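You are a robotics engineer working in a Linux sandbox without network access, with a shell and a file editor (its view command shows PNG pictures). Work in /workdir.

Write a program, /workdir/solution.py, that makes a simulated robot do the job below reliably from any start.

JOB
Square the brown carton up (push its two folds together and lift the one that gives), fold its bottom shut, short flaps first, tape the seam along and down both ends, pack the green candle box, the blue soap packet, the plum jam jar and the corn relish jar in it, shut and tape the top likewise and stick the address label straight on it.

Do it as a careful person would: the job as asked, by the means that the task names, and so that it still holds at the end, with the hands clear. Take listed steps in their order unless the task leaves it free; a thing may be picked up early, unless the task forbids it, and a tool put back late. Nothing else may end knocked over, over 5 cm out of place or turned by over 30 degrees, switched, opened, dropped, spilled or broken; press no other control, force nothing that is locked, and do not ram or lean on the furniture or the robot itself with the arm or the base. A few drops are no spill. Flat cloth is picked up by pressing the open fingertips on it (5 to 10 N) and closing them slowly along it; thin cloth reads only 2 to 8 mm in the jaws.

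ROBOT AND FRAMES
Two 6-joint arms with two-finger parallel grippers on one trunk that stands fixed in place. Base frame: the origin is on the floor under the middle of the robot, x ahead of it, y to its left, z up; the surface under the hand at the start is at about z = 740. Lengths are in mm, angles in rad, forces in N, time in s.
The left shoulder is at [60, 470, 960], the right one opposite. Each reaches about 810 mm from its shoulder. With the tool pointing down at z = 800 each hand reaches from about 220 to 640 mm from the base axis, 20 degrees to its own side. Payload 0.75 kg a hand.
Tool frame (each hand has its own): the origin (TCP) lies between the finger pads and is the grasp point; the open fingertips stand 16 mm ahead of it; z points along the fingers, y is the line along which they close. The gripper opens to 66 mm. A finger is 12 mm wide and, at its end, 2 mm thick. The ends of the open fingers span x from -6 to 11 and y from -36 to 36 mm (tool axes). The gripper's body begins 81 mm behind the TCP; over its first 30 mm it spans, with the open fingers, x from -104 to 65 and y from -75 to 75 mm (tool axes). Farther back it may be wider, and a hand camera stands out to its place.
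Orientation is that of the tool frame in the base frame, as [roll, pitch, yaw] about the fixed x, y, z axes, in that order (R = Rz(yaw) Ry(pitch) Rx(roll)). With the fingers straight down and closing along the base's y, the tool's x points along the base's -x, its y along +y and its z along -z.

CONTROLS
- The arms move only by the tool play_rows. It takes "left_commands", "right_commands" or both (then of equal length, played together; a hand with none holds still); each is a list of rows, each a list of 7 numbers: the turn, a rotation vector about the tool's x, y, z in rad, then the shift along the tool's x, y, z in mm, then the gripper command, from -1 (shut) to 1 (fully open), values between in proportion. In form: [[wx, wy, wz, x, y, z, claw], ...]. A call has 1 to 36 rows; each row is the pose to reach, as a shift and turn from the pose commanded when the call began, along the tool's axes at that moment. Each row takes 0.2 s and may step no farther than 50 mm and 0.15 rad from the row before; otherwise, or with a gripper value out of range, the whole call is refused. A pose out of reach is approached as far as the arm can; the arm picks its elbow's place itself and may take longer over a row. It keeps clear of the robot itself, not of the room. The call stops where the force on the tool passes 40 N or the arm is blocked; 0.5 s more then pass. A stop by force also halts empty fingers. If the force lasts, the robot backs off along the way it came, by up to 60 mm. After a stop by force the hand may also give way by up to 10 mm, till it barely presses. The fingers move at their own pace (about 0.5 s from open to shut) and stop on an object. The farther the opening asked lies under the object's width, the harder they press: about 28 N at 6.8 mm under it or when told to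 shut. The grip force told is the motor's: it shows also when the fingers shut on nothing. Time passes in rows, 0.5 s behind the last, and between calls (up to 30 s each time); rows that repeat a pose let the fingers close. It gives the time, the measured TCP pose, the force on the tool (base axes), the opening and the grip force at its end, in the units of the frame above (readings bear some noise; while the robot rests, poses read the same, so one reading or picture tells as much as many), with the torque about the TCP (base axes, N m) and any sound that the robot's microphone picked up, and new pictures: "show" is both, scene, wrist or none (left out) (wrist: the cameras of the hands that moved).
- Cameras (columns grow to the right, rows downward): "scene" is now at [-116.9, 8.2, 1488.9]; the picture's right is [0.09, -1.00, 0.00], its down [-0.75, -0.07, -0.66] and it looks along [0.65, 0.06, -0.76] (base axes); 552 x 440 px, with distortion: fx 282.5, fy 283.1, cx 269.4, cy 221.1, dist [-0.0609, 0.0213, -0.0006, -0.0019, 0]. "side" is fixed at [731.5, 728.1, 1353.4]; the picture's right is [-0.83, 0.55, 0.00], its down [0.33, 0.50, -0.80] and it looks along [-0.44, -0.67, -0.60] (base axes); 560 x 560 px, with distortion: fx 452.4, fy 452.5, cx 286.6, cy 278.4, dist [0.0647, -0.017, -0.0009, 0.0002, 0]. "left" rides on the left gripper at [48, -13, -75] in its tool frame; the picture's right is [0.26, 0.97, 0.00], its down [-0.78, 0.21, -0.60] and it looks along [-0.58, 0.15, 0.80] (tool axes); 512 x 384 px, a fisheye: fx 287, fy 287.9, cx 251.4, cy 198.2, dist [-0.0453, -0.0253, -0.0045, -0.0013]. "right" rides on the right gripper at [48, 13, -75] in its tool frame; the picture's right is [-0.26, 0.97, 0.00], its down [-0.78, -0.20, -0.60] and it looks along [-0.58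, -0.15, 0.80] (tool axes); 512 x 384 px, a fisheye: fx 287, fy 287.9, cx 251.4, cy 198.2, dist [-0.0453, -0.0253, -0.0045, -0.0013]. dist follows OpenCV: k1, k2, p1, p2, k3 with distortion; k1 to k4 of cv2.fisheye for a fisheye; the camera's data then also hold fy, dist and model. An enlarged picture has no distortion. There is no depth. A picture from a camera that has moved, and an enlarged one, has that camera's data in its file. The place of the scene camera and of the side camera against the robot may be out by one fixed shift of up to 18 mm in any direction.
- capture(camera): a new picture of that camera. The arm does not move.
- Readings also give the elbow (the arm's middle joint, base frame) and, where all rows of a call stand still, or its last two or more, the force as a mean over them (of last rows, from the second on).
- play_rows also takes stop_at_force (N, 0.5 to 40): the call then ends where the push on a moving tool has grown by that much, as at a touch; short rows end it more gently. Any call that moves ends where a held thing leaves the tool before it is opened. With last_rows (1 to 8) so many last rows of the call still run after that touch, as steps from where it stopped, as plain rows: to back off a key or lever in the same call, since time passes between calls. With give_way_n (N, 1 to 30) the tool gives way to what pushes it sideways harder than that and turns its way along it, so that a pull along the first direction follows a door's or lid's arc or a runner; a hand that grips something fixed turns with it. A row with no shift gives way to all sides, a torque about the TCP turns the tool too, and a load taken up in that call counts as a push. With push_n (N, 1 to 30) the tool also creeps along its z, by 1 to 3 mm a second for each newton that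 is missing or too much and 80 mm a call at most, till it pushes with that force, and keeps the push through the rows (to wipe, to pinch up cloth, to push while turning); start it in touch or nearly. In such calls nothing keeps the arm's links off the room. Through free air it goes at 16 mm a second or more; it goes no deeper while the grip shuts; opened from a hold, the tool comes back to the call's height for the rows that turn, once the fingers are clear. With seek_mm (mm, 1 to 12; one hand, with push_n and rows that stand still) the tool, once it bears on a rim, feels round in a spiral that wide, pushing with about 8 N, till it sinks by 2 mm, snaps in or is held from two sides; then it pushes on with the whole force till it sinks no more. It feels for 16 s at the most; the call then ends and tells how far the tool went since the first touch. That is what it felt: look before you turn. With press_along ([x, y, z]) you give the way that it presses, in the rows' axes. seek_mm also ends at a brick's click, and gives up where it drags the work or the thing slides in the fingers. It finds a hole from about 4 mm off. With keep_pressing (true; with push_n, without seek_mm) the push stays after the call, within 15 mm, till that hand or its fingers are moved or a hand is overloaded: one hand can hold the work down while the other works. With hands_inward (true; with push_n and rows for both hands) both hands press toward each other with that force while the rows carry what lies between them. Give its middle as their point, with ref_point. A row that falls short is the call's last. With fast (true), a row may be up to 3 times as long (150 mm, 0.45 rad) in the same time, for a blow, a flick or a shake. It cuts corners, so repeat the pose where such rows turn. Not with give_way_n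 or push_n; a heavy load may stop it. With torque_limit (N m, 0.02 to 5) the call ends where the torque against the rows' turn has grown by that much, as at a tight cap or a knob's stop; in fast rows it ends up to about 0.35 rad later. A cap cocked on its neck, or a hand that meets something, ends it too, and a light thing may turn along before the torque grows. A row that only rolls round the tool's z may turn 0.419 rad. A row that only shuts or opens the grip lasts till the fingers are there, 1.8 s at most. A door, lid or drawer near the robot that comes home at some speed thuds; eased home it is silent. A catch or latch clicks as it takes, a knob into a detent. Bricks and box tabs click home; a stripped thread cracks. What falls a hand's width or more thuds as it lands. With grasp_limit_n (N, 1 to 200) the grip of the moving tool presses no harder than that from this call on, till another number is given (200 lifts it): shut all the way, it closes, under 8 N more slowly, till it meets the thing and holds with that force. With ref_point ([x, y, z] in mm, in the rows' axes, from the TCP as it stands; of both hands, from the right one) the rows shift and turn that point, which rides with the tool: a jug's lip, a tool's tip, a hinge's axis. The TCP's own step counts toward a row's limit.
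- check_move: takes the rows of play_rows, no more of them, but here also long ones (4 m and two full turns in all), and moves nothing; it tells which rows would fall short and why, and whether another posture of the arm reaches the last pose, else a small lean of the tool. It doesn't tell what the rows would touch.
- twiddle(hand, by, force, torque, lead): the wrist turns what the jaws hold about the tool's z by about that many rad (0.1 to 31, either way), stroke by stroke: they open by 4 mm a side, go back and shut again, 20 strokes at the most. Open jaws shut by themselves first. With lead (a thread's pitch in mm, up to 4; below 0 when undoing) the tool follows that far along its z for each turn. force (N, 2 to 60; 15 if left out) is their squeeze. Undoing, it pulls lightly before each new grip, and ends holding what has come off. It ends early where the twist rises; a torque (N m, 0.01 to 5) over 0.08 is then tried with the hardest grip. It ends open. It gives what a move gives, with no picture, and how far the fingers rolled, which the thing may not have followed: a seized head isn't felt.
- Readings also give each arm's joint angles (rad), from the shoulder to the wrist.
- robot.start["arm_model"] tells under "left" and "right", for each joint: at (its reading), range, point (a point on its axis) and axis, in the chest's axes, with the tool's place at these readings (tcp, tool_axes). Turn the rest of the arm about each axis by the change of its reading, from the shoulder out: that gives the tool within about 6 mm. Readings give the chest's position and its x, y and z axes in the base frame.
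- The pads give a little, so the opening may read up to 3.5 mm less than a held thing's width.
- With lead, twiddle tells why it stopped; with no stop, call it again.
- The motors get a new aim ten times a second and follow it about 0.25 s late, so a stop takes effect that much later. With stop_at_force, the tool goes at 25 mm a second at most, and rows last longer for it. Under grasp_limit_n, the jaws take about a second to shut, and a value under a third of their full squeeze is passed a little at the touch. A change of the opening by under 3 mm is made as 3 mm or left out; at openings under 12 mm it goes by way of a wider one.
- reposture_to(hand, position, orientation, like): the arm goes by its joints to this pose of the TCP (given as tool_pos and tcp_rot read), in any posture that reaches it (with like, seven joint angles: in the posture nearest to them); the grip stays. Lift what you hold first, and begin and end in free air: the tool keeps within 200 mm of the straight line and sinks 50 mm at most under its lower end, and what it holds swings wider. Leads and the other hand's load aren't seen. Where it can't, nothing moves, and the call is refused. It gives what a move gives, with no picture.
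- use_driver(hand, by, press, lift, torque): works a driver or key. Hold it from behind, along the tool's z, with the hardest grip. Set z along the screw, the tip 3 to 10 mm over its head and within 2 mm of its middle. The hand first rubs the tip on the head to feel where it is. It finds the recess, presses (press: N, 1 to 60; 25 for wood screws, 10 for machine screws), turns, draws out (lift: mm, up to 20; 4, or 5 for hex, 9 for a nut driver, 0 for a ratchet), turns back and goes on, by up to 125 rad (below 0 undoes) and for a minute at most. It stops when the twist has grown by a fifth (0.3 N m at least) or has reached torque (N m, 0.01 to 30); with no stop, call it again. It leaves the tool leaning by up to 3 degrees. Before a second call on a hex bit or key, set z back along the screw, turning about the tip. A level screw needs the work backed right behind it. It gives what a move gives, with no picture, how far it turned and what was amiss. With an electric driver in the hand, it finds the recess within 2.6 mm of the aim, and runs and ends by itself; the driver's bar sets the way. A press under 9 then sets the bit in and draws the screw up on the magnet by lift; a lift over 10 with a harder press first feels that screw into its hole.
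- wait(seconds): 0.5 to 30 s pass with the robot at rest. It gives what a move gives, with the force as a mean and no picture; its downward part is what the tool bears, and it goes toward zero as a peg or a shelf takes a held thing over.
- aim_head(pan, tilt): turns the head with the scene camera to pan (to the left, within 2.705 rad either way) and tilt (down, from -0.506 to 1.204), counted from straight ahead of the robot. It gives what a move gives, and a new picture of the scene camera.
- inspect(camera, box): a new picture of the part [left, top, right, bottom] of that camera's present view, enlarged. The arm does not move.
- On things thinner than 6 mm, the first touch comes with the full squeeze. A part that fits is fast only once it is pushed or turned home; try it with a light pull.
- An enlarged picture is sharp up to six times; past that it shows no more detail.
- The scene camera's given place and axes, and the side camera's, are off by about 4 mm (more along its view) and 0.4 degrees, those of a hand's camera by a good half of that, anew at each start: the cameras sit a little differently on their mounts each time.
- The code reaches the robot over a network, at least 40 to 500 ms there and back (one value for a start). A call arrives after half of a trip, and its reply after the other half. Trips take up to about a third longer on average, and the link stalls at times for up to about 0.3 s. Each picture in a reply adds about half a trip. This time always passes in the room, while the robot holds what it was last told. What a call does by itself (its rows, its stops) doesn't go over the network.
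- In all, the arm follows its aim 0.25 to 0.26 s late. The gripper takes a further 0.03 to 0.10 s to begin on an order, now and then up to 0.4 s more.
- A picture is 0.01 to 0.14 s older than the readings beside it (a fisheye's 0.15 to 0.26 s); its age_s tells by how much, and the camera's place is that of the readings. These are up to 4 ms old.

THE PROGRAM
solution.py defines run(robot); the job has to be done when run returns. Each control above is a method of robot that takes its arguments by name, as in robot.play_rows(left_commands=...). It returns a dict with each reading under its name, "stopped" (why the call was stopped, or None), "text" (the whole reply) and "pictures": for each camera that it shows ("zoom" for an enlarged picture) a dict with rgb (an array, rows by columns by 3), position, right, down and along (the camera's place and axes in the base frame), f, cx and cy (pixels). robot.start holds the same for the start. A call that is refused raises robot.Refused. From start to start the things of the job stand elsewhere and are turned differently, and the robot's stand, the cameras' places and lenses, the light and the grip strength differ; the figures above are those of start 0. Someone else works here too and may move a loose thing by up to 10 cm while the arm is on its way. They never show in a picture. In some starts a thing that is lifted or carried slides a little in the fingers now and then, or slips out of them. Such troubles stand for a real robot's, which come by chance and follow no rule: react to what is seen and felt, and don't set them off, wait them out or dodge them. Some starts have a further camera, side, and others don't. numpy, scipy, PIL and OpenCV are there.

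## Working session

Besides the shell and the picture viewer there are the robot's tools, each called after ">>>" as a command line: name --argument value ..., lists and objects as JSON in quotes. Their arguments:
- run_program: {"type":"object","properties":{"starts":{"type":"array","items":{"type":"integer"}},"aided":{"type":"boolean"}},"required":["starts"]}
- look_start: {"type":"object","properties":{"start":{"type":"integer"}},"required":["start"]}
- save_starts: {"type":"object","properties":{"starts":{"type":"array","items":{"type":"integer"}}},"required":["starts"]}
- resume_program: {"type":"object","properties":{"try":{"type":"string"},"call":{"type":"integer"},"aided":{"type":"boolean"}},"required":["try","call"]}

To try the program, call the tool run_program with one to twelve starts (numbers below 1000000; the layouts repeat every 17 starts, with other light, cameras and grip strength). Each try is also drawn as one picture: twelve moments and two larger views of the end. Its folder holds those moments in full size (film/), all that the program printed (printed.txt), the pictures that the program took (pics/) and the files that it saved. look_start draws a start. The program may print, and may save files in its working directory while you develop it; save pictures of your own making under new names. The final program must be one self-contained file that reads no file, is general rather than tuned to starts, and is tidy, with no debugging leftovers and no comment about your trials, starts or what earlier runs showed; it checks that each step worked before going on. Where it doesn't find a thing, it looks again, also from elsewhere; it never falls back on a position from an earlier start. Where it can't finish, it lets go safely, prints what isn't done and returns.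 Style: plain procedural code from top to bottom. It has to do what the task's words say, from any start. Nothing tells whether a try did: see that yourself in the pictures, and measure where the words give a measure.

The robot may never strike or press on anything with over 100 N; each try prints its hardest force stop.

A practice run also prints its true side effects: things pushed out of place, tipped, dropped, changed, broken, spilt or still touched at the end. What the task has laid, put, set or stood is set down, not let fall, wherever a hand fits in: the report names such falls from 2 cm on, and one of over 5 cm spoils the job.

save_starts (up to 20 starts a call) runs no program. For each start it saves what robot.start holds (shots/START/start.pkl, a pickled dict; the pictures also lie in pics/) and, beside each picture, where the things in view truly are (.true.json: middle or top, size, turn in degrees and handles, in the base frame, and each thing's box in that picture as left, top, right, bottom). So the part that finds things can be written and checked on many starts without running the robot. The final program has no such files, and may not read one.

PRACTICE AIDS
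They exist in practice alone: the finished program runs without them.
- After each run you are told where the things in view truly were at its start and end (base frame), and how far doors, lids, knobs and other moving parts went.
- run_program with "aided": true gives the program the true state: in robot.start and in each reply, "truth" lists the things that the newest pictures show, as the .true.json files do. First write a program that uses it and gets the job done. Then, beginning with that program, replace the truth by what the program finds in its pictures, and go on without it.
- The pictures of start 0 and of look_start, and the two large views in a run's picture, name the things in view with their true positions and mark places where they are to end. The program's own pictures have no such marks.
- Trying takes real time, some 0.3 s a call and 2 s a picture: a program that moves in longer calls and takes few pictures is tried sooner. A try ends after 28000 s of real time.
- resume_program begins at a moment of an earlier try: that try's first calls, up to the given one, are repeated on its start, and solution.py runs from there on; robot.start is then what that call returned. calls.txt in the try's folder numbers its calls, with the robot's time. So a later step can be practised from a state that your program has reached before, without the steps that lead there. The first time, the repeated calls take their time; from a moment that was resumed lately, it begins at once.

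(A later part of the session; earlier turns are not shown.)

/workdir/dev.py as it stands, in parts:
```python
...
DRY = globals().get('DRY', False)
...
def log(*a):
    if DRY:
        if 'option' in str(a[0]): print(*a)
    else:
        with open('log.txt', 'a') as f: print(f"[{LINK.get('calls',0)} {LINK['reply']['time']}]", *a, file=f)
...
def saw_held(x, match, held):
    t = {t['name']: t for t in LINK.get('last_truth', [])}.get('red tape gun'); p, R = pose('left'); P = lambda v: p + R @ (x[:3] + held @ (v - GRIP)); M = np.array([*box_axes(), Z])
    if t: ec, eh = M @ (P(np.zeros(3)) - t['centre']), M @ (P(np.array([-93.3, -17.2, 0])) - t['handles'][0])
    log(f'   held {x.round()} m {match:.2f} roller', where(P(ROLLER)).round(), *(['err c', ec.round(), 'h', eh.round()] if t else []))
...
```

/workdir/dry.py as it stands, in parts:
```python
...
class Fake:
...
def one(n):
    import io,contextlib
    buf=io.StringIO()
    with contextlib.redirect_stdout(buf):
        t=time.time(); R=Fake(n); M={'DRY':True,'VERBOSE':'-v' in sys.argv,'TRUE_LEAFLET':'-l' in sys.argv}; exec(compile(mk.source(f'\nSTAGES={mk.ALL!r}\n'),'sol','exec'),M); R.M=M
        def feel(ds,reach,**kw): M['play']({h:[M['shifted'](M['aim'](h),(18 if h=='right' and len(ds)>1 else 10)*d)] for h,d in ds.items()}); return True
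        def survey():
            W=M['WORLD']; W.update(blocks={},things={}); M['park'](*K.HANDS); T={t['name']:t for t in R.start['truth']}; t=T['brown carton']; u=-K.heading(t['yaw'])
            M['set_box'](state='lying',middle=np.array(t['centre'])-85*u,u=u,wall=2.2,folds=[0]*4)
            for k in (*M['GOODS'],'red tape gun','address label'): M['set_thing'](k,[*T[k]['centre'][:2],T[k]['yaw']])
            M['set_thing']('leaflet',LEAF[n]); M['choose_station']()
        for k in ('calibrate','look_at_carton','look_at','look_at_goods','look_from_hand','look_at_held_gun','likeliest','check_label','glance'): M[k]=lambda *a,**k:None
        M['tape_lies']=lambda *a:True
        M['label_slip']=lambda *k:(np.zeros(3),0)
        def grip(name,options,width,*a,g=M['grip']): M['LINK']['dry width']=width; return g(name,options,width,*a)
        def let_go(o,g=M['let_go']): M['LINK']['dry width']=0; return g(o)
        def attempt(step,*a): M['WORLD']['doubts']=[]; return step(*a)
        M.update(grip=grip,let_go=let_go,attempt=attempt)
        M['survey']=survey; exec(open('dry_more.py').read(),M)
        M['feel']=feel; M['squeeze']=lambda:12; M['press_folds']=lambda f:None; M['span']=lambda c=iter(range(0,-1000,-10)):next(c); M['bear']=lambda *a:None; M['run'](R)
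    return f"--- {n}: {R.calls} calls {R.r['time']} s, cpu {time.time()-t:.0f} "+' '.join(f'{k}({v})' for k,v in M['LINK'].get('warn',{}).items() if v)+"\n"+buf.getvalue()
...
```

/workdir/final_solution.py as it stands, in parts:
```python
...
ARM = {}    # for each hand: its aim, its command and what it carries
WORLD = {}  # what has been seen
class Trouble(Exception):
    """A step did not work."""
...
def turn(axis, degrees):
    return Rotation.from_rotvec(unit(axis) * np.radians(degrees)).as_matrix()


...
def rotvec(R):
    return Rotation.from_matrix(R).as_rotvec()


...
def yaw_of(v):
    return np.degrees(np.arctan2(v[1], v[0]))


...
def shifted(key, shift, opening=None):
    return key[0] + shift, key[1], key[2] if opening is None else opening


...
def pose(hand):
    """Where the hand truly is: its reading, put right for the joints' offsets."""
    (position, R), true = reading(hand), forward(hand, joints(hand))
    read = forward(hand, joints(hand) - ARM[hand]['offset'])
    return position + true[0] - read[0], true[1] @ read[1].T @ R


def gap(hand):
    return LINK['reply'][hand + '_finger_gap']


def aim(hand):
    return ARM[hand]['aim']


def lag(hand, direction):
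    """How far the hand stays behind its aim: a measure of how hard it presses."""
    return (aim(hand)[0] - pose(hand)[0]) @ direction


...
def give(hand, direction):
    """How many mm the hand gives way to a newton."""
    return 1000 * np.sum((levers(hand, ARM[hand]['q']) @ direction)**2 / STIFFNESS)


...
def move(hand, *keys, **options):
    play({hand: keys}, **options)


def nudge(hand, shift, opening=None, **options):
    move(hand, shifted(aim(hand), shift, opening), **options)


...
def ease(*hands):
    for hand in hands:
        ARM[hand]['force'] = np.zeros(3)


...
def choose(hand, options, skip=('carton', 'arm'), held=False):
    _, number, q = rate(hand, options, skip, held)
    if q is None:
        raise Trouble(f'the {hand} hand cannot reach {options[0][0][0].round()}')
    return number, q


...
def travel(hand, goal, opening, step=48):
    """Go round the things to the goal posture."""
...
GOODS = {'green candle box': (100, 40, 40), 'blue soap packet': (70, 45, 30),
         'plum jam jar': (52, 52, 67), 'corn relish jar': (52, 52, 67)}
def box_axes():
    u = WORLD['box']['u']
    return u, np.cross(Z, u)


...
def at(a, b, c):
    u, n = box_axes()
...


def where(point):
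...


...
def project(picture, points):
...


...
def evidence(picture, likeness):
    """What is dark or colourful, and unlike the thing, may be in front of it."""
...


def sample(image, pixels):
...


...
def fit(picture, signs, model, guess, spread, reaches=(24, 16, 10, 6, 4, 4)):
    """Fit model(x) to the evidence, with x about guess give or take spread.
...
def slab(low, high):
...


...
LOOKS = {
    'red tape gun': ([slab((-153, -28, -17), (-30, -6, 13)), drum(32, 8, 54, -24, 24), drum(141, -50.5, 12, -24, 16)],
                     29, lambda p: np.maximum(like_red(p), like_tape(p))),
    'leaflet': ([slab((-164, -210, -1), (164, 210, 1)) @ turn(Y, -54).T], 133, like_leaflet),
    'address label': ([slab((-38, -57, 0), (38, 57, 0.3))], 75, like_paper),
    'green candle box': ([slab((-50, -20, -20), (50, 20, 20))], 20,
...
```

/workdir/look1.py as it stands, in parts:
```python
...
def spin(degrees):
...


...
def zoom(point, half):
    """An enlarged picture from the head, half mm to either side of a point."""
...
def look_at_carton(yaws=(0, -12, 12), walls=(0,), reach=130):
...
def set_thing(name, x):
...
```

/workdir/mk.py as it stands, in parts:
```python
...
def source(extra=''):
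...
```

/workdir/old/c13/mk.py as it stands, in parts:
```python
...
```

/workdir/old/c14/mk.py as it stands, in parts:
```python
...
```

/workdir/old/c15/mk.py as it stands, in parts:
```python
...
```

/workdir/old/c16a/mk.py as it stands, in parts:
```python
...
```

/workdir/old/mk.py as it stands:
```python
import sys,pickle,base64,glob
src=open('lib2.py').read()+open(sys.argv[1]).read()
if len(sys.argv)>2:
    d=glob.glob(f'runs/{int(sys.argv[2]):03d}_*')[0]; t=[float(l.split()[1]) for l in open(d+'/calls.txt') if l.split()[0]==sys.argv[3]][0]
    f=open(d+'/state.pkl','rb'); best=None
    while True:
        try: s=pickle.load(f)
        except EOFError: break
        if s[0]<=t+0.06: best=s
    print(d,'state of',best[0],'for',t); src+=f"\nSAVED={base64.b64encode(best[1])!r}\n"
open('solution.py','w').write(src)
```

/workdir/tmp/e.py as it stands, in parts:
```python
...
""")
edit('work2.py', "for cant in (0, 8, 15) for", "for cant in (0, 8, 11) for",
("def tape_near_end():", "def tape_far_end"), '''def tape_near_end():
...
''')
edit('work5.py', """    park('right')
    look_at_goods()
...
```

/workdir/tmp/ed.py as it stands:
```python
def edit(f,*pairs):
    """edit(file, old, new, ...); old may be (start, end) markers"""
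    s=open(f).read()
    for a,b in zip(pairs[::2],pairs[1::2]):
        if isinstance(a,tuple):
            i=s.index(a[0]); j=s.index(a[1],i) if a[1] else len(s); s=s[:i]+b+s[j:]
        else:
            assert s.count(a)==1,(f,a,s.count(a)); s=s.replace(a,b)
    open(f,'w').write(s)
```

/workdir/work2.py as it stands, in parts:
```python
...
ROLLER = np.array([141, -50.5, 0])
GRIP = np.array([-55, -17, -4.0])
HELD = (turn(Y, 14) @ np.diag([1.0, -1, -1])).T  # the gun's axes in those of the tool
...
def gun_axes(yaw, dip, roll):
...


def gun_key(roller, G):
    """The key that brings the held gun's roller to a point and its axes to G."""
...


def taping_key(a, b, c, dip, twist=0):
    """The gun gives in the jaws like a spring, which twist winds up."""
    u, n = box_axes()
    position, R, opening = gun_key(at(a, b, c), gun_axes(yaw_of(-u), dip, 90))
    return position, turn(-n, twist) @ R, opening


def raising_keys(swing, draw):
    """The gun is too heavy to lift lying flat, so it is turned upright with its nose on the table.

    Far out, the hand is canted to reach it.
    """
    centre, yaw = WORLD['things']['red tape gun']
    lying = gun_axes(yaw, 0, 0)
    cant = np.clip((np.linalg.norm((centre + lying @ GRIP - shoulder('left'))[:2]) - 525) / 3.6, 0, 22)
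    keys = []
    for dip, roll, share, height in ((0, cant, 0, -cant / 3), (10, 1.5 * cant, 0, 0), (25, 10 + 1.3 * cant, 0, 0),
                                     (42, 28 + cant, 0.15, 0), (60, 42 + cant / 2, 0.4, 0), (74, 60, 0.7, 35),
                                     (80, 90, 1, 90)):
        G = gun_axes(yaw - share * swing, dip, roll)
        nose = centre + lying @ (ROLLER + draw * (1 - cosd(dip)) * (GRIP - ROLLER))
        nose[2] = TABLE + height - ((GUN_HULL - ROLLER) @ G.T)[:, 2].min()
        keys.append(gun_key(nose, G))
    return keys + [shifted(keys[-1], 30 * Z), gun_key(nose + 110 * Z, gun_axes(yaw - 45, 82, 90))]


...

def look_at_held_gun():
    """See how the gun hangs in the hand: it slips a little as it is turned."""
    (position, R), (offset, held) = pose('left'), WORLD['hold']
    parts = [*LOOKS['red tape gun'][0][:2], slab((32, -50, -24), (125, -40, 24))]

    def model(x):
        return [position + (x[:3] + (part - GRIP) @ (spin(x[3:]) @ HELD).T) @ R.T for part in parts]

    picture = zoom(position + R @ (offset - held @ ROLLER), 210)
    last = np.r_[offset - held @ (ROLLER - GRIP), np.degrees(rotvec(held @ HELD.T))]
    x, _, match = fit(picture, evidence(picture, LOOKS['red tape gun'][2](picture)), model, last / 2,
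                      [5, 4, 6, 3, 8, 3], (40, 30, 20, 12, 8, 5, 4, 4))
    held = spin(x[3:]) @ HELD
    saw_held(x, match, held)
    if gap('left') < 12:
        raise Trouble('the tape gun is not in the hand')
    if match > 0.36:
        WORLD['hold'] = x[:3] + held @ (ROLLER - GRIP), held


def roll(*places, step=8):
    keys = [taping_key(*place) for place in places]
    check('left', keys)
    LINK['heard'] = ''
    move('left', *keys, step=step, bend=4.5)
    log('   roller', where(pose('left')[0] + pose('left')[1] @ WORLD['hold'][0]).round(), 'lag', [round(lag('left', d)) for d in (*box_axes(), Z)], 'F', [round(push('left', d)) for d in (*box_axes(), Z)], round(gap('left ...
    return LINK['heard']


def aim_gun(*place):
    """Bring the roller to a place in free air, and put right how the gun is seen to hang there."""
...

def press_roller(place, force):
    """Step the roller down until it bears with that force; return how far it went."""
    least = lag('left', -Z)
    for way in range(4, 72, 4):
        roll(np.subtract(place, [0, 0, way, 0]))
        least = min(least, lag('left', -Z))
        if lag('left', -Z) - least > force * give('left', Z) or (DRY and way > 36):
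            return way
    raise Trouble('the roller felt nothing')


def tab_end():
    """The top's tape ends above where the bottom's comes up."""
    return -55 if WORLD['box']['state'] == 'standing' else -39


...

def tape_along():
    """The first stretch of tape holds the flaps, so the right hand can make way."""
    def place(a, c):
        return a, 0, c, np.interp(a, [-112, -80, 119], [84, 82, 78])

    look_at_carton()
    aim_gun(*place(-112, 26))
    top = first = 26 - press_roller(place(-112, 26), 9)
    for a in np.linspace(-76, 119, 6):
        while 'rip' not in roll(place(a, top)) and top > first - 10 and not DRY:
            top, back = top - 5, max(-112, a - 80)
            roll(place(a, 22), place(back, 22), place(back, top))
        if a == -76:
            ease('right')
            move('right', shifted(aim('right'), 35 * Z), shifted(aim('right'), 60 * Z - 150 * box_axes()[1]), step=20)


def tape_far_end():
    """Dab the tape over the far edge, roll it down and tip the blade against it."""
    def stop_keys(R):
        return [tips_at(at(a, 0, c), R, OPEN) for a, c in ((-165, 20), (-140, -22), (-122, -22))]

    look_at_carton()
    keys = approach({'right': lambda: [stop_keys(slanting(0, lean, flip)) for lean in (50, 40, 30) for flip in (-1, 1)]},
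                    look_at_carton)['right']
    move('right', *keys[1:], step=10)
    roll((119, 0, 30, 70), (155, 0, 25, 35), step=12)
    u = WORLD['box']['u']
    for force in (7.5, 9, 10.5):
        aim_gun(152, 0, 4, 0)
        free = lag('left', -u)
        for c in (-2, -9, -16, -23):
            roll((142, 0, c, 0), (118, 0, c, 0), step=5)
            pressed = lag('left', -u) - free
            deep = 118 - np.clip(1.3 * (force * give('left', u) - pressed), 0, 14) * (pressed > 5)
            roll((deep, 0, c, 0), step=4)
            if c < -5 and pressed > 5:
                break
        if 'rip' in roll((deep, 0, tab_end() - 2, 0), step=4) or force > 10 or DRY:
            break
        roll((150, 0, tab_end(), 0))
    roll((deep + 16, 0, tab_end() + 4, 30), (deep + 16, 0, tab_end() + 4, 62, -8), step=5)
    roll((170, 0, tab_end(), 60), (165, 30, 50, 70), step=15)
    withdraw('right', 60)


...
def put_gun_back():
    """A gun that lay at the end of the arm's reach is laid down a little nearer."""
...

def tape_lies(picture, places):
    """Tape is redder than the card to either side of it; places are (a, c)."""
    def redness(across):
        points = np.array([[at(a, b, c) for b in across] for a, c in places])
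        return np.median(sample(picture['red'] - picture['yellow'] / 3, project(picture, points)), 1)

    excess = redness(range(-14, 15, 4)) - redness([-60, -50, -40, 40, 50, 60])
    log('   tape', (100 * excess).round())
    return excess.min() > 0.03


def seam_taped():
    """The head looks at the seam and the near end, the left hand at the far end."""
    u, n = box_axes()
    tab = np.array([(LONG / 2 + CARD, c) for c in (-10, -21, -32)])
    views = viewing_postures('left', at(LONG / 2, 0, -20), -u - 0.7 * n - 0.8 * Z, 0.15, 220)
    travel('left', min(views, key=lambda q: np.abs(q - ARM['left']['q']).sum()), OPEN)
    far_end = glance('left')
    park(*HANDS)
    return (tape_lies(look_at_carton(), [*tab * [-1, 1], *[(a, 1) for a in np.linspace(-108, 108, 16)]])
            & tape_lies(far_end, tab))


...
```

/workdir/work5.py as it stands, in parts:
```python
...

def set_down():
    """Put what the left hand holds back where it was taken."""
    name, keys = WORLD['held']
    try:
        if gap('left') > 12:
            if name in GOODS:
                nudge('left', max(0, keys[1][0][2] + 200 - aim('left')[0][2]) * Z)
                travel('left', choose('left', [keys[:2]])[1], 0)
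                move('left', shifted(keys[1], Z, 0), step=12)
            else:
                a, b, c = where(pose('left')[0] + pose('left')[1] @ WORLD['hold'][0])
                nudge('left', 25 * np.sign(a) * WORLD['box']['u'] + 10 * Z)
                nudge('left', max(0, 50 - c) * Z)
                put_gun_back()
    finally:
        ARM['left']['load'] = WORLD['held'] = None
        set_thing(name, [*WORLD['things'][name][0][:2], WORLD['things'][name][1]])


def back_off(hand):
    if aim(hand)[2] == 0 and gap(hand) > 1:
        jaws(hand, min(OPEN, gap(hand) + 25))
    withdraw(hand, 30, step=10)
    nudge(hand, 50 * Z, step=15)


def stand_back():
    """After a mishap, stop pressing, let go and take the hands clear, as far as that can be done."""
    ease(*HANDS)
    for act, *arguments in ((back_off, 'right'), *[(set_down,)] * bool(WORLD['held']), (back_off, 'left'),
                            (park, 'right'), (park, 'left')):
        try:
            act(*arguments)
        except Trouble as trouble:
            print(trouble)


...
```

```bash
cd /workdir && export OMP_NUM_THREADS=1 && python3 - <<'E'
import sys; sys.path.insert(0,'tmp')
from ed import edit
edit('work2.py',
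('def taping_key','def raising_keys'),
'''def taping_key(a, b, c, dip, twist=0):
    """The gun leans against the way the wrist gives; it also gives in the jaws like a spring, which twist winds up."""
    u, n = box_axes()
    position, R, opening = gun_key(at(a, b, c), turn(u, 2) @ gun_axes(yaw_of(-u), dip, 90))
    return position, turn(-n, twist) @ R, opening


''',
('def look_at_held_gun','def roll('),
'''def look_at_held_gun():
    """See how the gun hangs in the hand, where it can slip and swing; say how well it matches."""
    (position, R), (offset, held) = pose('left'), WORLD['hold']
    parts = [*LOOKS['red tape gun'][0][:2], slab((32, -50, -24), (125, -40, 24))]
    if gap('left') < 12:
        raise Trouble('the tape gun is not in the hand')

    def model(x):
        return [position + (x[:3] + (part - GRIP) @ (spin(x[3:]) @ HELD).T) @ R.T for part in parts]

    def fit_from(guess):
        return fit(picture, signs, model, guess, [5, 4, 6, 3, 8, 3], (40, 30, 20, 12, 8, 5, 4, 4))

    picture = zoom(position + R @ (offset - held @ ROLLER), 210)
    signs = evidence(picture, LOOKS['red tape gun'][2](picture))
    last = np.r_[offset - held @ (ROLLER - GRIP), np.degrees(rotvec(held @ HELD.T))]
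    x, _, match = fit_from(last - np.clip(last / 2, -5, 5))
    if match < 0.36:
        x, _, match = max((fit_from([slide, 0, 0, 0, swing, 0]) for slide in (0, 25, 50) for swing in (-40, -20, 0, 20)),
                          key=lambda found: found[2])
    held = spin(x[3:]) @ HELD
    saw_held(x, match, held)
    if match > 0.36:
        WORLD['hold'] = x[:3] + held @ (ROLLER - GRIP), held
    return match


''',
'''        look_at_held_gun()
        if np.linalg.norm(WORLD''','''        if look_at_held_gun() < 0.15:
            raise Trouble('the tape gun hangs askew')
        if np.linalg.norm(WORLD''',
('def press_roller','def tab_end'),
'''def on_seam(a, c):
    return a, 3, c, np.interp(a, [-112, -80, 119], [84, 82, 78])


def press_roller(a):
    """Step the roller down onto the seam until it bears with 8 N; return the height that it is aimed at."""
    look_at_carton()
    aim_gun(*on_seam(a, 26))
    least = lag('left', -Z)
    for c in range(22, -46, -4):
        roll(on_seam(a, c))
        least = min(least, lag('left', -Z))
        if lag('left', -Z) - least > 8 * give('left', Z) or (DRY and c < -8):
            return c
    raise Trouble('the roller felt nothing')


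''',
('def tape_along','def tape_far_end'),
'''def tape_along():
    """The roller and the first stretch of tape hold the flaps, so the right hand can make way."""
    c = press_roller(-112)
    roll(on_seam(-92, c))
    ease('right')
    u, n = box_axes()
    move('right', *[shifted(aim('right'), way) for way in (30 * Z + 10 * u, 45 * Z + 45 * u, 60 * Z + 45 * u - 150 * n)])
    for a in np.linspace(-50, 119, 5):
        if 'rip' not in roll(on_seam(a, c)) and not DRY:
            roll(on_seam(a, 26))
            c = press_roller(a - 60)
            roll(on_seam(a, c))


''',
'''        for c in (-2, -9, -16, -23):
            roll((142, 0, c, 0), (118, 0, c, 0), step=5)
''','''        for c in range(-2, -31, -7):
            roll((152, 0, c, 0), (152, 0, c, 0), (118, 0, c, 0), step=5)
''',
('def tape_lies','def seam_taped'),
'''def tape_lies(picture, places):
    """Tape is redder than the card to either side of it, and less yellow where it glares; places are (a, c)."""
    def excess(colour):
        on, beside = (np.median(sample(picture[colour], project(picture, np.array(
            [[at(a, b, c) for b in across] for a, c in places]))), 1) for across in (range(-14, 15, 4), (-60, -45, 45, 60)))
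        return on - beside

    signs = excess('red') - np.minimum(excess('yellow'), 0) / 3
    log('   tape', (100 * signs).round())
    return signs.min() > 0.035


''')
edit('work5.py',
('def set_down','def back_off'),
'''def set_down():
    """Put what the left hand holds back where it was taken."""
    if not WORLD['held'] or gap('left') < 12:
        return
    name, keys = WORLD['held']
    if name in GOODS:
        nudge('left', max(0, keys[1][0][2] + 200 - aim('left')[0][2]) * Z)
        travel('left', choose('left', [keys[:2]])[1], 0)
        move('left', shifted(keys[1], Z, 0), step=12)
        let_go(keys[1][2])
    else:
        a, _, c = where(pose('left')[0] + pose('left')[1] @ WORLD['hold'][0])
        nudge('left', 25 * np.sign(a) * WORLD['box']['u'] + 20 * Z)
        nudge('left', max(0, 50 - c) * Z)
        put_gun_back()
    set_thing(name, [*WORLD['things'][name][0][:2], WORLD['things'][name][1]])


def give_up_load():
    """What cannot be put back is lowered until something bears it."""
    if WORLD['held']:
        name, WORLD['held'], ARM['left']['load'] = WORLD['held'][0], None, None
        set_thing(name, [*WORLD['things'][name][0][:2], WORLD['things'][name][1]])
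        if gap('left') > 12:
            feel({'left': -Z}, 400, 5)


''',
'''((back_off, 'right'), *[(set_down,)] * bool(WORLD['held']), (back_off, 'left'),
''','''((back_off, 'right'), *[(set_down,)] * 3, (give_up_load,), (back_off, 'left'),
''')
edit('dry.py',"M['tape_lies']=lambda *a:True","M['tape_lies']=M['look_at_held_gun']=lambda *a:True")
E
cat work3.py
```

```text
# --------------------------------------------------- turning over and packing

FLOOR = 2 * CARD + TABLE - RIM['upright']
# Where each good goes: a, b, height over the floor, its tilt as it is let go, the hand's pitch.
PLACES = {'green candle box': (38, -56, 0, 20, 0), 'blue soap packet': (38, -55, 40, 16, 0),
          'plum jam jar': (68, 16, 0, 0, 12), 'corn relish jar': (0, 16, 0, 0, -15)}


def flipping_keys(hand, aside, yaw, way, lead, swing, flip):
    """Two fingertips on one long wall roll the carton over; shut tips (way=0) are its pivot.

    The tips hold on card only where they meet it nearly square.
    """
    start, first = WORLD['box']['middle'], yaw_of(WORLD['box']['u'])
    keys = []
    for share, angle, height in ((0, 0, 110), (0, 0, 145), (1, 0, 165), (1, 12, 175), (1, 28, 188), (1, 50, 190),
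                                 (1, 70, 186), (1, 90, 178), (1, 110, 170), (1, 130, 163), (1, 150, 150),
                                 (1, 168, 128), (1, 183, 104), (1, 183, 72)):
        out = heading(first + share * (yaw - first) + 90 * SIDE[hand])
        point = start + share * (WORLD['station'] + aside * Y - start) + (SHORT / 2 + 3) * out + height * Z
        roll = way * (angle + lead)
        along, slant = turn(out, roll) @ np.cross(out, Z), 12 * cosd(roll) + swing * sind(roll)
        slant += 6 * cosd(roll) * (height < 100)
        keys.append(tips_at(point, axes(-turn(along, slant) @ out, flip * along), OPEN * abs(way)))
    return [shifted(keys[0], SIDE[hand] * out * box_axes()[1]) for out in (35, 8)] + keys


def turn_over():
    def options(hand, *place):
        ways = [(way, lead, swing) for lead in (15, 32) for swing in (6, -6) for way in (1, -1)]
        return [flipping_keys(hand, *place, *way, flip) for way in (ways if hand == 'right' else [(0, 0, 0)])
                for flip in (1, -1)]

    plan = max([(aside, yaw) for aside in (0, 25, 50) for yaw in (24, 12, 0)],
               key=lambda plan: sum(rate(h, options(h, *plan))[0] for h in HANDS))
    log('   option', plan)
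    keys = approach({h: lambda h=h: options(h, *plan) for h in HANDS}, look_at_carton)
    n = box_axes()[1]
    inward = {h: -SIDE[h] * n for h in HANDS}
    play({h: k[1:2] for h, k in keys.items()}, step=15)
    before = {h: lag(h, inward[h]) for h in HANDS}
    for _ in range(8):
        play({h: [shifted(aim(h), 4 * inward[h])] for h in HANDS})
        if sum(lag(h, inward[h]) - before[h] for h in HANDS) > 7 or DRY:
            break
    else:
        raise Trouble('the carton is not between the hands')
    fix = {h: n * ((pose(h)[0] - k[2][0]) @ n) for h, k in keys.items()}
    for h in HANDS:
        ARM[h]['force'] = 8 * inward[h]
    play({h: [shifted(k[2], fix[h])] * 2 for h, k in keys.items()})
    log(fix); note('clamped')
    for a, b in ((3, 4), (4, 10), (10, 16)):
        across = unit((keys['left'][b - 1][0] - keys['right'][b - 1][0]) * [1, 1, 0])
        for h in HANDS:
            inward[h] = -SIDE[h] * across
            ARM[h]['force'] = 8 * inward[h]
        play({h: [shifted(key, fix[h]) for key in k[a:b]] for h, k in keys.items()}, step=8, bend=5)
        note(f'key {b}'); peek()
    ease(*HANDS)
    play({h: [shifted(aim(h), -12 * inward[h]), shifted(aim(h), -45 * inward[h] + 30 * Z)] for h in HANDS}, step=8)
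    set_box(state='upright', folds=[0, 0, 0, 0], wall=180 - WORLD['box']['wall'],
            middle=WORLD['station'] + plan[0] * Y, u=heading(plan[1]))
    look_at_carton()


def spreading_keys(side, swing, flip):
    """The shut fingers lay a long flap outward from inside; it springs half way back."""
    R = slanting(swing - 90 * side, 30, flip)
    keys = [tips_at(on_long_flap(side, 0, 62, fold) - side * box_axes()[1] * 9 * cosd(fold), R, 0)
            for fold in (22, 10, 0, -15, -30, -45, -60, -75, -82)]
    return [shifted(keys[0], 70 * Z), *keys, shifted(keys[-1], 110 * Z)]


def spread_flaps():
    keys = approach({h: lambda h=h: [spreading_keys(SIDE[h], swing, flip) for swing in (0, 25, -25) for flip in (1, -1)]
                     for h in HANDS}, look_at_carton, ('carton',))
    play({h: k[1:-1] for h, k in keys.items()}, step=9)
    note('spread'); peek()
    play({h: k[-1:] for h, k in keys.items()}, step=14)
    set_box(folds=[-40, 0, -40, 0])
    look_at_carton()
    park('right')


def grip_on(name, yaw, pitch):
    """The key that has a good between the open jaws, with the camera's side toward yaw."""
    centre, height = WORLD['things'][name][0], GOODS[name][2]
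    return tips_at(centre + (height / 2 - 11 - height / 5) * Z, leaning(heading(yaw), pitch), OPEN)


def grips_on(name, pitch):
    yaws = range(0, 360, 30) if 'jar' in name else WORLD['things'][name][1] + np.array([0, 180])
    return [grip_on(name, yaw, pitch) for yaw in yaws]


def take(name, options):
    keys = grip(name, options, GOODS[name][1])
    position, R, _ = keys[1]
    centre, half, turned = WORLD['blocks'].pop(name)
    ARM['left']['load'] = np.array([[*R.T @ (centre + s * (half[0] - half[1]) * turned[:, 0] - position),
                                     np.hypot(half[1], half[2])] for s in (1, -1)])
    return keys


def let_go(opening):
    ARM['left']['load'] = WORLD['held'] = None
    jaws('left', opening)


def room_at(name, point, low_keys):
    """How far a good at this point is from the carton's station and from the left hand at these keys."""
    half, turned = np.array(GOODS[name]) / 2, turn(Z, WORLD['things'][name][1])
    balls = hand_balls(0)
    station = block(WORLD['station'] + 10 * Y, [LONG + 80, SHORT + 80, 400], turn(Z, STATION_YAW))
    return min(distance_to_block(point, station) - half[0],
               *[(distance_to_block(p + balls[:, :3] @ R.T, (point, half, turned)) - balls[:, 3]).min()
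                 for p, R, _ in low_keys])


def free_place(name, low_keys):
    """The nearest place out of the way among the other things, and how high a good is lifted to it."""
    start, radius = WORLD['things'][name][0], np.hypot(*GOODS[name][:2]) / 2 - 8 * ('jar' in name)
    front = min(WORLD['things'][good][0][0] for good in GOODS)
    gun = WORLD['things']['red tape gun'][0]
    found = []
    for x in np.arange(max(front, 240), gun[0], 15):
        for y in np.arange(start[1], gun[1] + 160, 15):
            place = np.array([x, y, start[2]])
            room = np.min([distance_to_block(np.linspace(start, place, 12), other) - radius
                           for key, other in WORLD['blocks'].items() if key != name], 0)
            lift = 7 if room.min() >= min(12, room[0]) else 85
            cost = (np.linalg.norm(place - start) + lift + 20 * max(0, 35 - room_at(name, place, low_keys))
                    + 20 * max(0, 35 - room[-1]))
            found.append((cost, place, lift))
    return min(found, key=lambda f: f[0])[1:]


def clear_goods():
    """Set those goods aside that stand where the carton is made up."""
    low_keys = [flipping_keys('left', 15, yaw, 0, 0, 0, 1)[-1] for yaw in (24, 34)]
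    if WORLD['box']['wall'] < 60:
        low_keys += fold_path('left', [2], fold_ways()['left'])[1:3]
    for name in sorted(GOODS, key=lambda name: -WORLD['things'][name][0][1]):
        if room_at(name, WORLD['things'][name][0], low_keys) > 8:
            continue

        def options():
            place, lift = free_place(name, low_keys)
            way = place - WORLD['things'][name][0]
            return [[shifted(k, 70 * Z), k, shifted(k, lift * Z, 0), (k[0] + way + lift * Z, turn(Z, swing) @ k[1], 0),
                     (k[0] + way, turn(Z, swing) @ k[1], 0)]
                    for swing in (0, 50) for pitch in (0, 12, -12) for k in grips_on(name, pitch)]

        keys = take(name, options)
        centre, yaw = WORLD['things'][name]
        place = centre + keys[-1][0] - keys[1][0]
        log('   option: slide', name, centre[:2], place[:2], (keys[2][0] - keys[1][0])[2], [round(room_at(name, p, low_keys)) for p in (centre, place)])
        move('left', *keys[2:], step=12)
        let_go(OPEN)
        set_thing(name, [*place[:2], yaw + angle_between(keys[1][1], keys[-1][1])])
        nudge('left', 80 * Z)


def packing_keys(name, offset):
    """Boxes go in tilted, so that the hand keeps off the back flap."""
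    a, b, c, tilt, pitch = PLACES[name]
    u = WORLD['box']['u']
    keys = []
    for inward, up, least in ((1, 185, 20), (1, 110, 10), (0.5, 50, 0), (0.3, 6, 0), (0, 0, 0)):
        R = turn(u, -max(tilt, least)) @ leaning(u, pitch)
        rise = GOODS[name][2] / 2 * cosd(tilt) + GOODS[name][1] / 2 * sind(tilt) + 4
        keys.append((at(a, b + inward * 1.6 * tilt, FLOOR + c + rise + up) + R @ offset, R, 0))
    return keys


def pack(name):
    keys = take(name, lambda: [[shifted(k, 70 * Z), k, shifted(k, 110 * Z, 0)]
                               for k in grips_on(name, PLACES[name][4])])
    note('gripped')
    offset = keys[1][1].T @ (keys[1][0] - WORLD['things'][name][0])
    move('left', keys[2], step=20)
    keys = approach({'left': lambda: [packing_keys(name, offset)]}, look_at_carton)['left']
    try:
        move('left', *keys[1:3], step=16)
        settle('left')
        move('left', *keys[3:], step=7)
    except Trouble as trouble:
        print(f'{name}: {trouble}')
    note('placed'); peek()
    if (pose('left')[0] - keys[-1][0])[2] > (14 if gap('left') > 20 else 60):
        raise Trouble(f'the {name} has not gone into its place')
    let_go(min(OPEN, GOODS[name][1] + 14))
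    withdraw('left', 35, step=10)
    move('left', *[shifted(k, 0, aim('left')[2]) for k in keys[1::-1]], step=20)
    see_goods()
```

```bash
cd /workdir && export OMP_NUM_THREADS=1 && python3 dry.py 2>&1 | grep -v "option: \(yaw\|drag\|slide\)\|option (" | cut -c1-260
```

```text
--- 0: 303 calls 765.6 s, cpu 9 stick_label:l(arm=-11)
--- 1: 305 calls 780.0 s, cpu 9 stick_label:l(arm=-11)
--- 2: 308 calls 799.8 s, cpu 9 pack,'corn relish jar':l5(carton=-2) stick_label:l(arm=-11)
--- 3: 315 calls 813.0 s, cpu 10 stick_label:l(arm=-11)
--- 4: 319 calls 810.4 s, cpu 9 turn_over:r(m=0.01) pack,'blue soap packet':l7(stand=-18) stick_label:l(arm=-11)
   tape_far_end option: check [118.   0. -30.] margin 0.33 q4 1.02 elbow 1.54 {'leaflet': 2}
--- 5: 314 calls 811.8 s, cpu 9 turn_over:r(m=0.02) stick_label:l(arm=-11)
--- 6: 321 calls 829.0 s, cpu 10 stick_label:l(arm=-12)
--- 7: 298 calls 767.6 s, cpu 8 stick_label:l(arm=-11)
--- 8: 305 calls 798.4 s, cpu 8 stick_label:l(arm=-11)
--- 9: 311 calls 793.6 s, cpu 8 stick_label:l(arm=-11)
--- 10: 316 calls 793.2 s, cpu 8 open_carton:r(feeder=-17) pack,'corn relish jar':l5(carton=-17) stick_label:l(arm=-11)
--- 11: 315 calls 819.8 s, cpu 9 open_carton:r(feeder=-17) stick_label:l(arm=-12)
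--- 12: 304 calls 779.0 s, cpu 8 turn_over:r(m=0.07) stick_label:l(arm=-11)
--- 13: 297 calls 767.4 s, cpu 8 stick_label:l(arm=-11)
--- 14: 314 calls 809.2 s, cpu 9 take_gun:l(m=0.06) put_gun_back:l(m=0.07) pack,'green candle box':l8(jam=-1) stick_label:l(arm=-11)
--- 15: 321 calls 812.4 s, cpu 9 stick_label:l(arm=-12)
--- 16: 299 calls 768.2 s, cpu 7 turn_over:r(table=-8,feeder=-7) stick_label:l(arm=-11)
```

```bash
cd /workdir && python3 mk.py survey stick_label && nproc
```

```text
2
```

>>> run_program --starts '[36,38,39,41,43,44,45,46,47,48,49,50]' --aided true

```text
start 36: the program ran to its end; ended at 1016 s after 586 calls; force stops 0; side effects: none; picture: runs/093_start36/film.png
truly, at the start (base frame, mm): brown carton middle [426.0, 11.0, 742.0], turned -86.0 degrees; green candle box middle [463.0, 357.0, 760.0], turned -48.0 degrees; brown carton inside top [382.0, 7.0, 828.0], turned -86.0 degrees; blue soap packet middle [468.0, 209.0, 755.0], turned 14.0 degrees; plum jam jar middle [332.0, 316.0, 773.0], turned -75.0 degrees; corn relish jar middle [377.0, 233.0, 773.0], turned -95.0 degrees; address label middle [472.0, -403.0, 815.0], turned -129.0 degrees; brown carton front bottom flap middle [332.0, 4.0, 742.0], turned to 0.0 degrees (shut 90.0, open 0.0); brown carton left bottom flap middle [334.0, 39.0, 749.0], turned to 0.0 degrees (shut 90.0, open 0.0); brown carton back bottom flap middle [345.0, -166.0, 752.0], turned to 0.0 degrees (shut 90.0, open 0.0); brown carton left wall middle [423.0, 46.0, 749.0], turned to 2.0 degrees (shut 90.0, open 0.0); brown carton right bottom flap middle [351.0, -201.0, 745.0], turned to -0.0 degrees (shut 90.0, open 0.0); brown carton back wall middle [439.0, -159.0, 752.0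], turned to 178.0 degrees (shut 90.0, open 0.0); red tape gun middle [609.0, 350.0, 769.0], turned -82.0 degrees; brown carton right wall middle [441.0, -194.0, 745.0], turned to 2.0 degrees (shut 90.0, open 0.0); brown carton left top flap middle [513.0, 52.0, 749.0], turned to 0.0 degrees (shut 90.0, open 0.0)
truly, at the end (base frame, mm): brown carton middle [341.0, 57.0, 792.0], turned 36.0 degrees; green candle box middle [461.0, -38.0, 767.0], turned -144.0 degrees; brown carton inside top [392.0, -13.0, 748.0], turned 36.0 degrees; blue soap packet middle [454.0, -35.0, 802.0], turned 37.0 degrees; plum jam jar middle [437.0, 41.0, 781.0], turned -130.0 degrees; corn relish jar middle [379.0, 1.0, 777.0], turned -120.0 degrees; address label middle [472.0, -403.0, 815.0], turned -129.0 degrees; label feeder middle [493.0, -419.0, 777.0], turned -129.0 degrees
truly, parts that move: brown carton front bottom flap turns from 90 (shut) to 0 (open) degrees: 0 at the start, -0.8 to 90.4 on the way, 90 at the end; brown carton left bottom flap turns from 90 (shut) to 0 (open) degrees: 0 at the start, 0 to 166.3 on the way, 89.7 at the end; brown carton back bottom flap turns from 90 (shut) to 0 (open) degrees: 0 at the start, -11.9 to 90.3 on the way, 90 at the end; brown carton left wall turns from 90 (shut) to 0 (open) degrees: 2 at the start, 2 to 135 on the way, 89.9 at the end; brown carton right bottom flap turns from 90 (shut) to 0 (open) degrees: -0 at the start, -0 to 172 on the way, 89.7 at the end; brown carton back wall turns from 90 (shut) to 0 (open) degrees: 178 at the start, 45 to 178 on the way, 90.1 at the end; brown carton right wall turns from 90 (shut) to 0 (open) degrees: 2 at the start, 2 to 135 on the way, 89.9 at the end; brown carton left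 top flap turns from 90 (shut) to 0 (open) degrees: 0 at the start, 0 to 162.9 on the way, 90 at the end
seal: stopped in row 1 (left hand): the arm was blocked; the commanded pose is now the measured one
stopped in row 4 (left hand): the arm was blocked; the commanded pose is now the measured one
stopped in row 4 (left hand): the arm was blocked; the commanded pose is now the measured one
stopped in row 3 (left hand): the arm was blocked; the commanded pose is now the measured one
stopped in row 9 (left hand): the arm was blocked; the commanded pose is now the measured one
seal: the red tape gun is not to be seen
seal: the left hand cannot reach [741. 332. 832.]
seal: the left hand cannot reach [741. 332. 832.]
TROUBLE in seal2 given up []

start 38: the program ran to its end; ended at 1075 s after 571 calls; force stops 0; side effects: none; picture: runs/093_start38/film.png
truly, at the start (base frame, mm): brown carton middle [339.0, 39.0, 742.0], turned -77.0 degrees; green candle box middle [309.0, 364.0, 760.0], turned -99.0 degrees; brown carton inside top [296.0, 29.0, 828.0], turned -77.0 degrees; blue soap packet middle [314.0, 245.0, 755.0], turned 4.0 degrees; plum jam jar middle [228.0, 348.0, 773.0], turned 45.0 degrees; corn relish jar middle [223.0, 235.0, 773.0], turned -61.0 degrees; address label middle [408.0, -361.0, 815.0], turned -88.0 degrees; brown carton left wall middle [331.0, 73.0, 749.0], turned to 2.0 degrees (shut 90.0, open 0.0); brown carton front top flap middle [431.0, 60.0, 742.0], turned to 0.0 degrees (shut 90.0, open 0.0); brown carton left top flap middle [419.0, 93.0, 749.0], turned to 0.0 degrees (shut 90.0, open 0.0); brown carton front bottom flap middle [248.0, 17.0, 742.0], turned to 0.0 degrees (shut 90.0, open 0.0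); brown carton back wall middle [378.0, -127.0, 752.0], turned to 178.0 degrees (shut 90.0, open 0.0); brown carton left bottom flap middle [244.0, 53.0, 749.0], turned to 0.0 degrees (shut 90.0, open 0.0); brown carton back top flap middle [469.0, -105.0, 752.0], turned to 0.0 degrees (shut 90.0, open 0.0); brown carton back bottom flap middle [286.0, -148.0, 752.0], turned to 0.0 degrees (shut 90.0, open 0.0); red tape gun middle [451.0, 422.0, 769.0], turned -97.0 degrees
truly, at the end (base frame, mm): brown carton middle [336.0, 87.0, 792.0], turned 30.0 degrees; green candle box middle [446.0, -18.0, 767.0], turned 28.0 degrees; brown carton inside top [380.0, 13.0, 748.0], turned 30.0 degrees; blue soap packet middle [446.0, -13.0, 802.0], turned -149.0 degrees; plum jam jar middle [433.0, 60.0, 781.0], turned -105.0 degrees; corn relish jar middle [369.0, 23.0, 777.0], turned -31.0 degrees; address label middle [406.0, -19.0, 845.0], turned -60.0 degrees; red tape gun middle [447.0, 422.0, 769.0], turned -96.0 degrees; label feeder middle [434.0, -360.0, 777.0], turned -88.0 degrees
truly, parts that move: brown carton left wall turns from 90 (shut) to 0 (open) degrees: 2 at the start, 2 to 135 on the way, 88.8 at the end; brown carton front top flap turns from 90 (shut) to 0 (open) degrees: 0 at the start, -83.3 to 90.3 on the way, 90.1 at the end; brown carton left top flap turns from 90 (shut) to 0 (open) degrees: 0 at the start, 0 to 161 on the way, 89.9 at the end; brown carton front bottom flap turns from 90 (shut) to 0 (open) degrees: 0 at the start, -0.5 to 90.5 on the way, 90 at the end; brown carton back wall turns from 90 (shut) to 0 (open) degrees: 178 at the start, 45 to 178 on the way, 91.2 at the end; brown carton left bottom flap turns from 90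 (shut) to 0 (open) degrees: 0 at the start, 0 to 172 on the way, 89.7 at the end; brown carton back top flap turns from 90 (shut) to 0 (open) degrees: 0 at the start, -79.4 to 90.3 on the way, 90.2 at the end; brown carton back bottom flap turns from 90 (shut) to 0 (open) degrees: 0 at the start, -14.1 to 90.4 on the way, 90 at the end
done 1073.6

start 39: the program ran to its end; ended at 635 s after 331 calls; force stops 4, the hardest at 62 N; side effects: none; picture: runs/093_start39/film.png
truly, at the start (base frame, mm): brown carton middle [315.0, 105.0, 742.0], turned -90.0 degrees; green candle box middle [301.0, 426.0, 760.0], turned 119.0 degrees; brown carton inside top [270.0, 105.0, 828.0], turned -90.0 degrees; blue soap packet middle [302.0, 311.0, 755.0], turned -111.0 degrees; plum jam jar middle [205.0, 405.0, 773.0], turned -90.0 degrees; corn relish jar middle [205.0, 305.0, 773.0], turned -90.0 degrees; address label middle [395.0, -300.0, 815.0], turned -90.0 degrees; label feeder middle [421.0, -300.0, 777.0], turned -90.0 degrees; red tape gun middle [450.0, 406.0, 769.0], turned -82.0 degrees; brown carton left wall middle [315.0, 140.0, 749.0], turned to 2.0 degrees (shut 90.0, open 0.0); brown carton left top flap middle [405.0, 140.0, 749.0], turned to 0.0 degrees (shut 90.0, open 0.0)
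truly, at the end (base frame, mm): brown carton middle [319.0, 57.0, 876.0], turned -135.0 degrees; green candle box middle [301.0, 426.0, 760.0], turned 119.0 degrees; brown carton inside top [380.0, -5.0, 921.0], turned -135.0 degrees; blue soap packet middle [302.0, 311.0, 755.0], turned -111.0 degrees; plum jam jar middle [205.0, 405.0, 773.0], turned -90.0 degrees; corn relish jar middle [205.0, 305.0, 773.0], turned -90.0 degrees; address label middle [395.0, -300.0, 815.0], turned -90.0 degrees; red tape gun middle [458.0, 418.0, 769.0], turned -79.0 degrees; label feeder middle [421.0, -300.0, 777.0], turned -90.0 degrees
truly, parts that move: brown carton left wall turns from 90 (shut) to 0 (open) degrees: 2 at the start, 2 to 135 on the way, 88.3 at the end; brown carton left top flap turns from 90 (shut) to 0 (open) degrees: 0 at the start, 0 to 1.7 on the way, 1 at the end; brown carton front top flap turns from 90 (shut) to 0 (open) degrees: 0 at the start, -0.1 to 3.3 on the way, 0.9 at the end; brown carton left bottom flap turns from 90 (shut) to 0 (open) degrees: 0 at the start, 0 to 172 on the way, 91.3 at the end; brown carton front bottom flap turns from 90 (shut) to 0 (open) degrees: 0 at the start, -1.1 to 90.4 on the way, 90.3 at the end; brown carton back wall turns from 90 (shut) to 0 (open) degrees: 178 at the start, 45 to 178 on the way, 91.7 at the end; brown carton right wall turns from 90 (shut) to 0 (open) degrees: 2 at the start, 2 to 135 on the way, 88.3 at the end; brown carton back top flap turns from 90 (shut) to 0 (open) degrees: 0 at the start, 0 to 2.4 on the way, 0.4 at the end
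turn_top_up: stopped in row 31 (left hand): the force on the tool passed its limit at 62 N (the readings are from after the stop); the commanded pose is now the measured one
turn_top_up: stopped in row 31 (left hand): the force on the tool passed its limit at 61 N (the readings are from after the stop); the commanded pose is now the measured one
turn_top_up: stopped in row 31 (left hand): the force on the tool passed its limit at 61 N (the readings are from after the stop); the commanded pose is now the measured one
turn_top_up: stopped in row 31 (left hand): the force on the tool passed its limit at 61 N (the readings are from after the stop); the commanded pose is now the measured one
TROUBLE in turn_top_up given up []

start 41: the program ran to its end; ended at 1045 s after 547 calls; force stops 0; side effects: none; picture: runs/093_start41/film.png
truly, at the start (base frame, mm): brown carton middle [403.0, 64.0, 742.0], turned -90.0 degrees; green candle box middle [413.0, 453.0, 760.0], turned -109.0 degrees; brown carton inside top [358.0, 64.0, 828.0], turned -90.0 degrees; blue soap packet middle [441.0, 319.0, 755.0], turned -40.0 degrees; plum jam jar middle [288.0, 420.0, 773.0], turned -90.0 degrees; corn relish jar middle [305.0, 323.0, 773.0], turned -60.0 degrees; address label middle [471.0, -297.0, 815.0], turned -98.0 degrees; brown carton front bottom flap middle [309.0, 65.0, 742.0], turned to 0.0 degrees (shut 90.0, open 0.0); brown carton left bottom flap middle [313.0, 100.0, 749.0], turned to 0.0 degrees (shut 90.0, open 0.0); brown carton back bottom flap middle [307.0, -105.0, 752.0], turned to 0.0 degrees (shut 90.0, open 0.0); brown carton left wall middle [403.0, 99.0, 749.0], turned to 2.0 degrees (shut 90.0, open 0.0); brown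 carton back wall middle [401.0, -106.0, 752.0], turned to 178.0 degrees (shut 90.0, open 0.0); red tape gun middle [586.0, 428.0, 769.0], turned -95.0 degrees; brown carton left top flap middle [493.0, 98.0, 749.0], turned to 0.0 degrees (shut 90.0, open 0.0); brown carton front top flap middle [496.0, 63.0, 742.0], turned to 0.0 degrees (shut 90.0, open 0.0); brown carton back top flap middle [495.0, -107.0, 752.0], turned to 0.0 degrees (shut 90.0, open 0.0)
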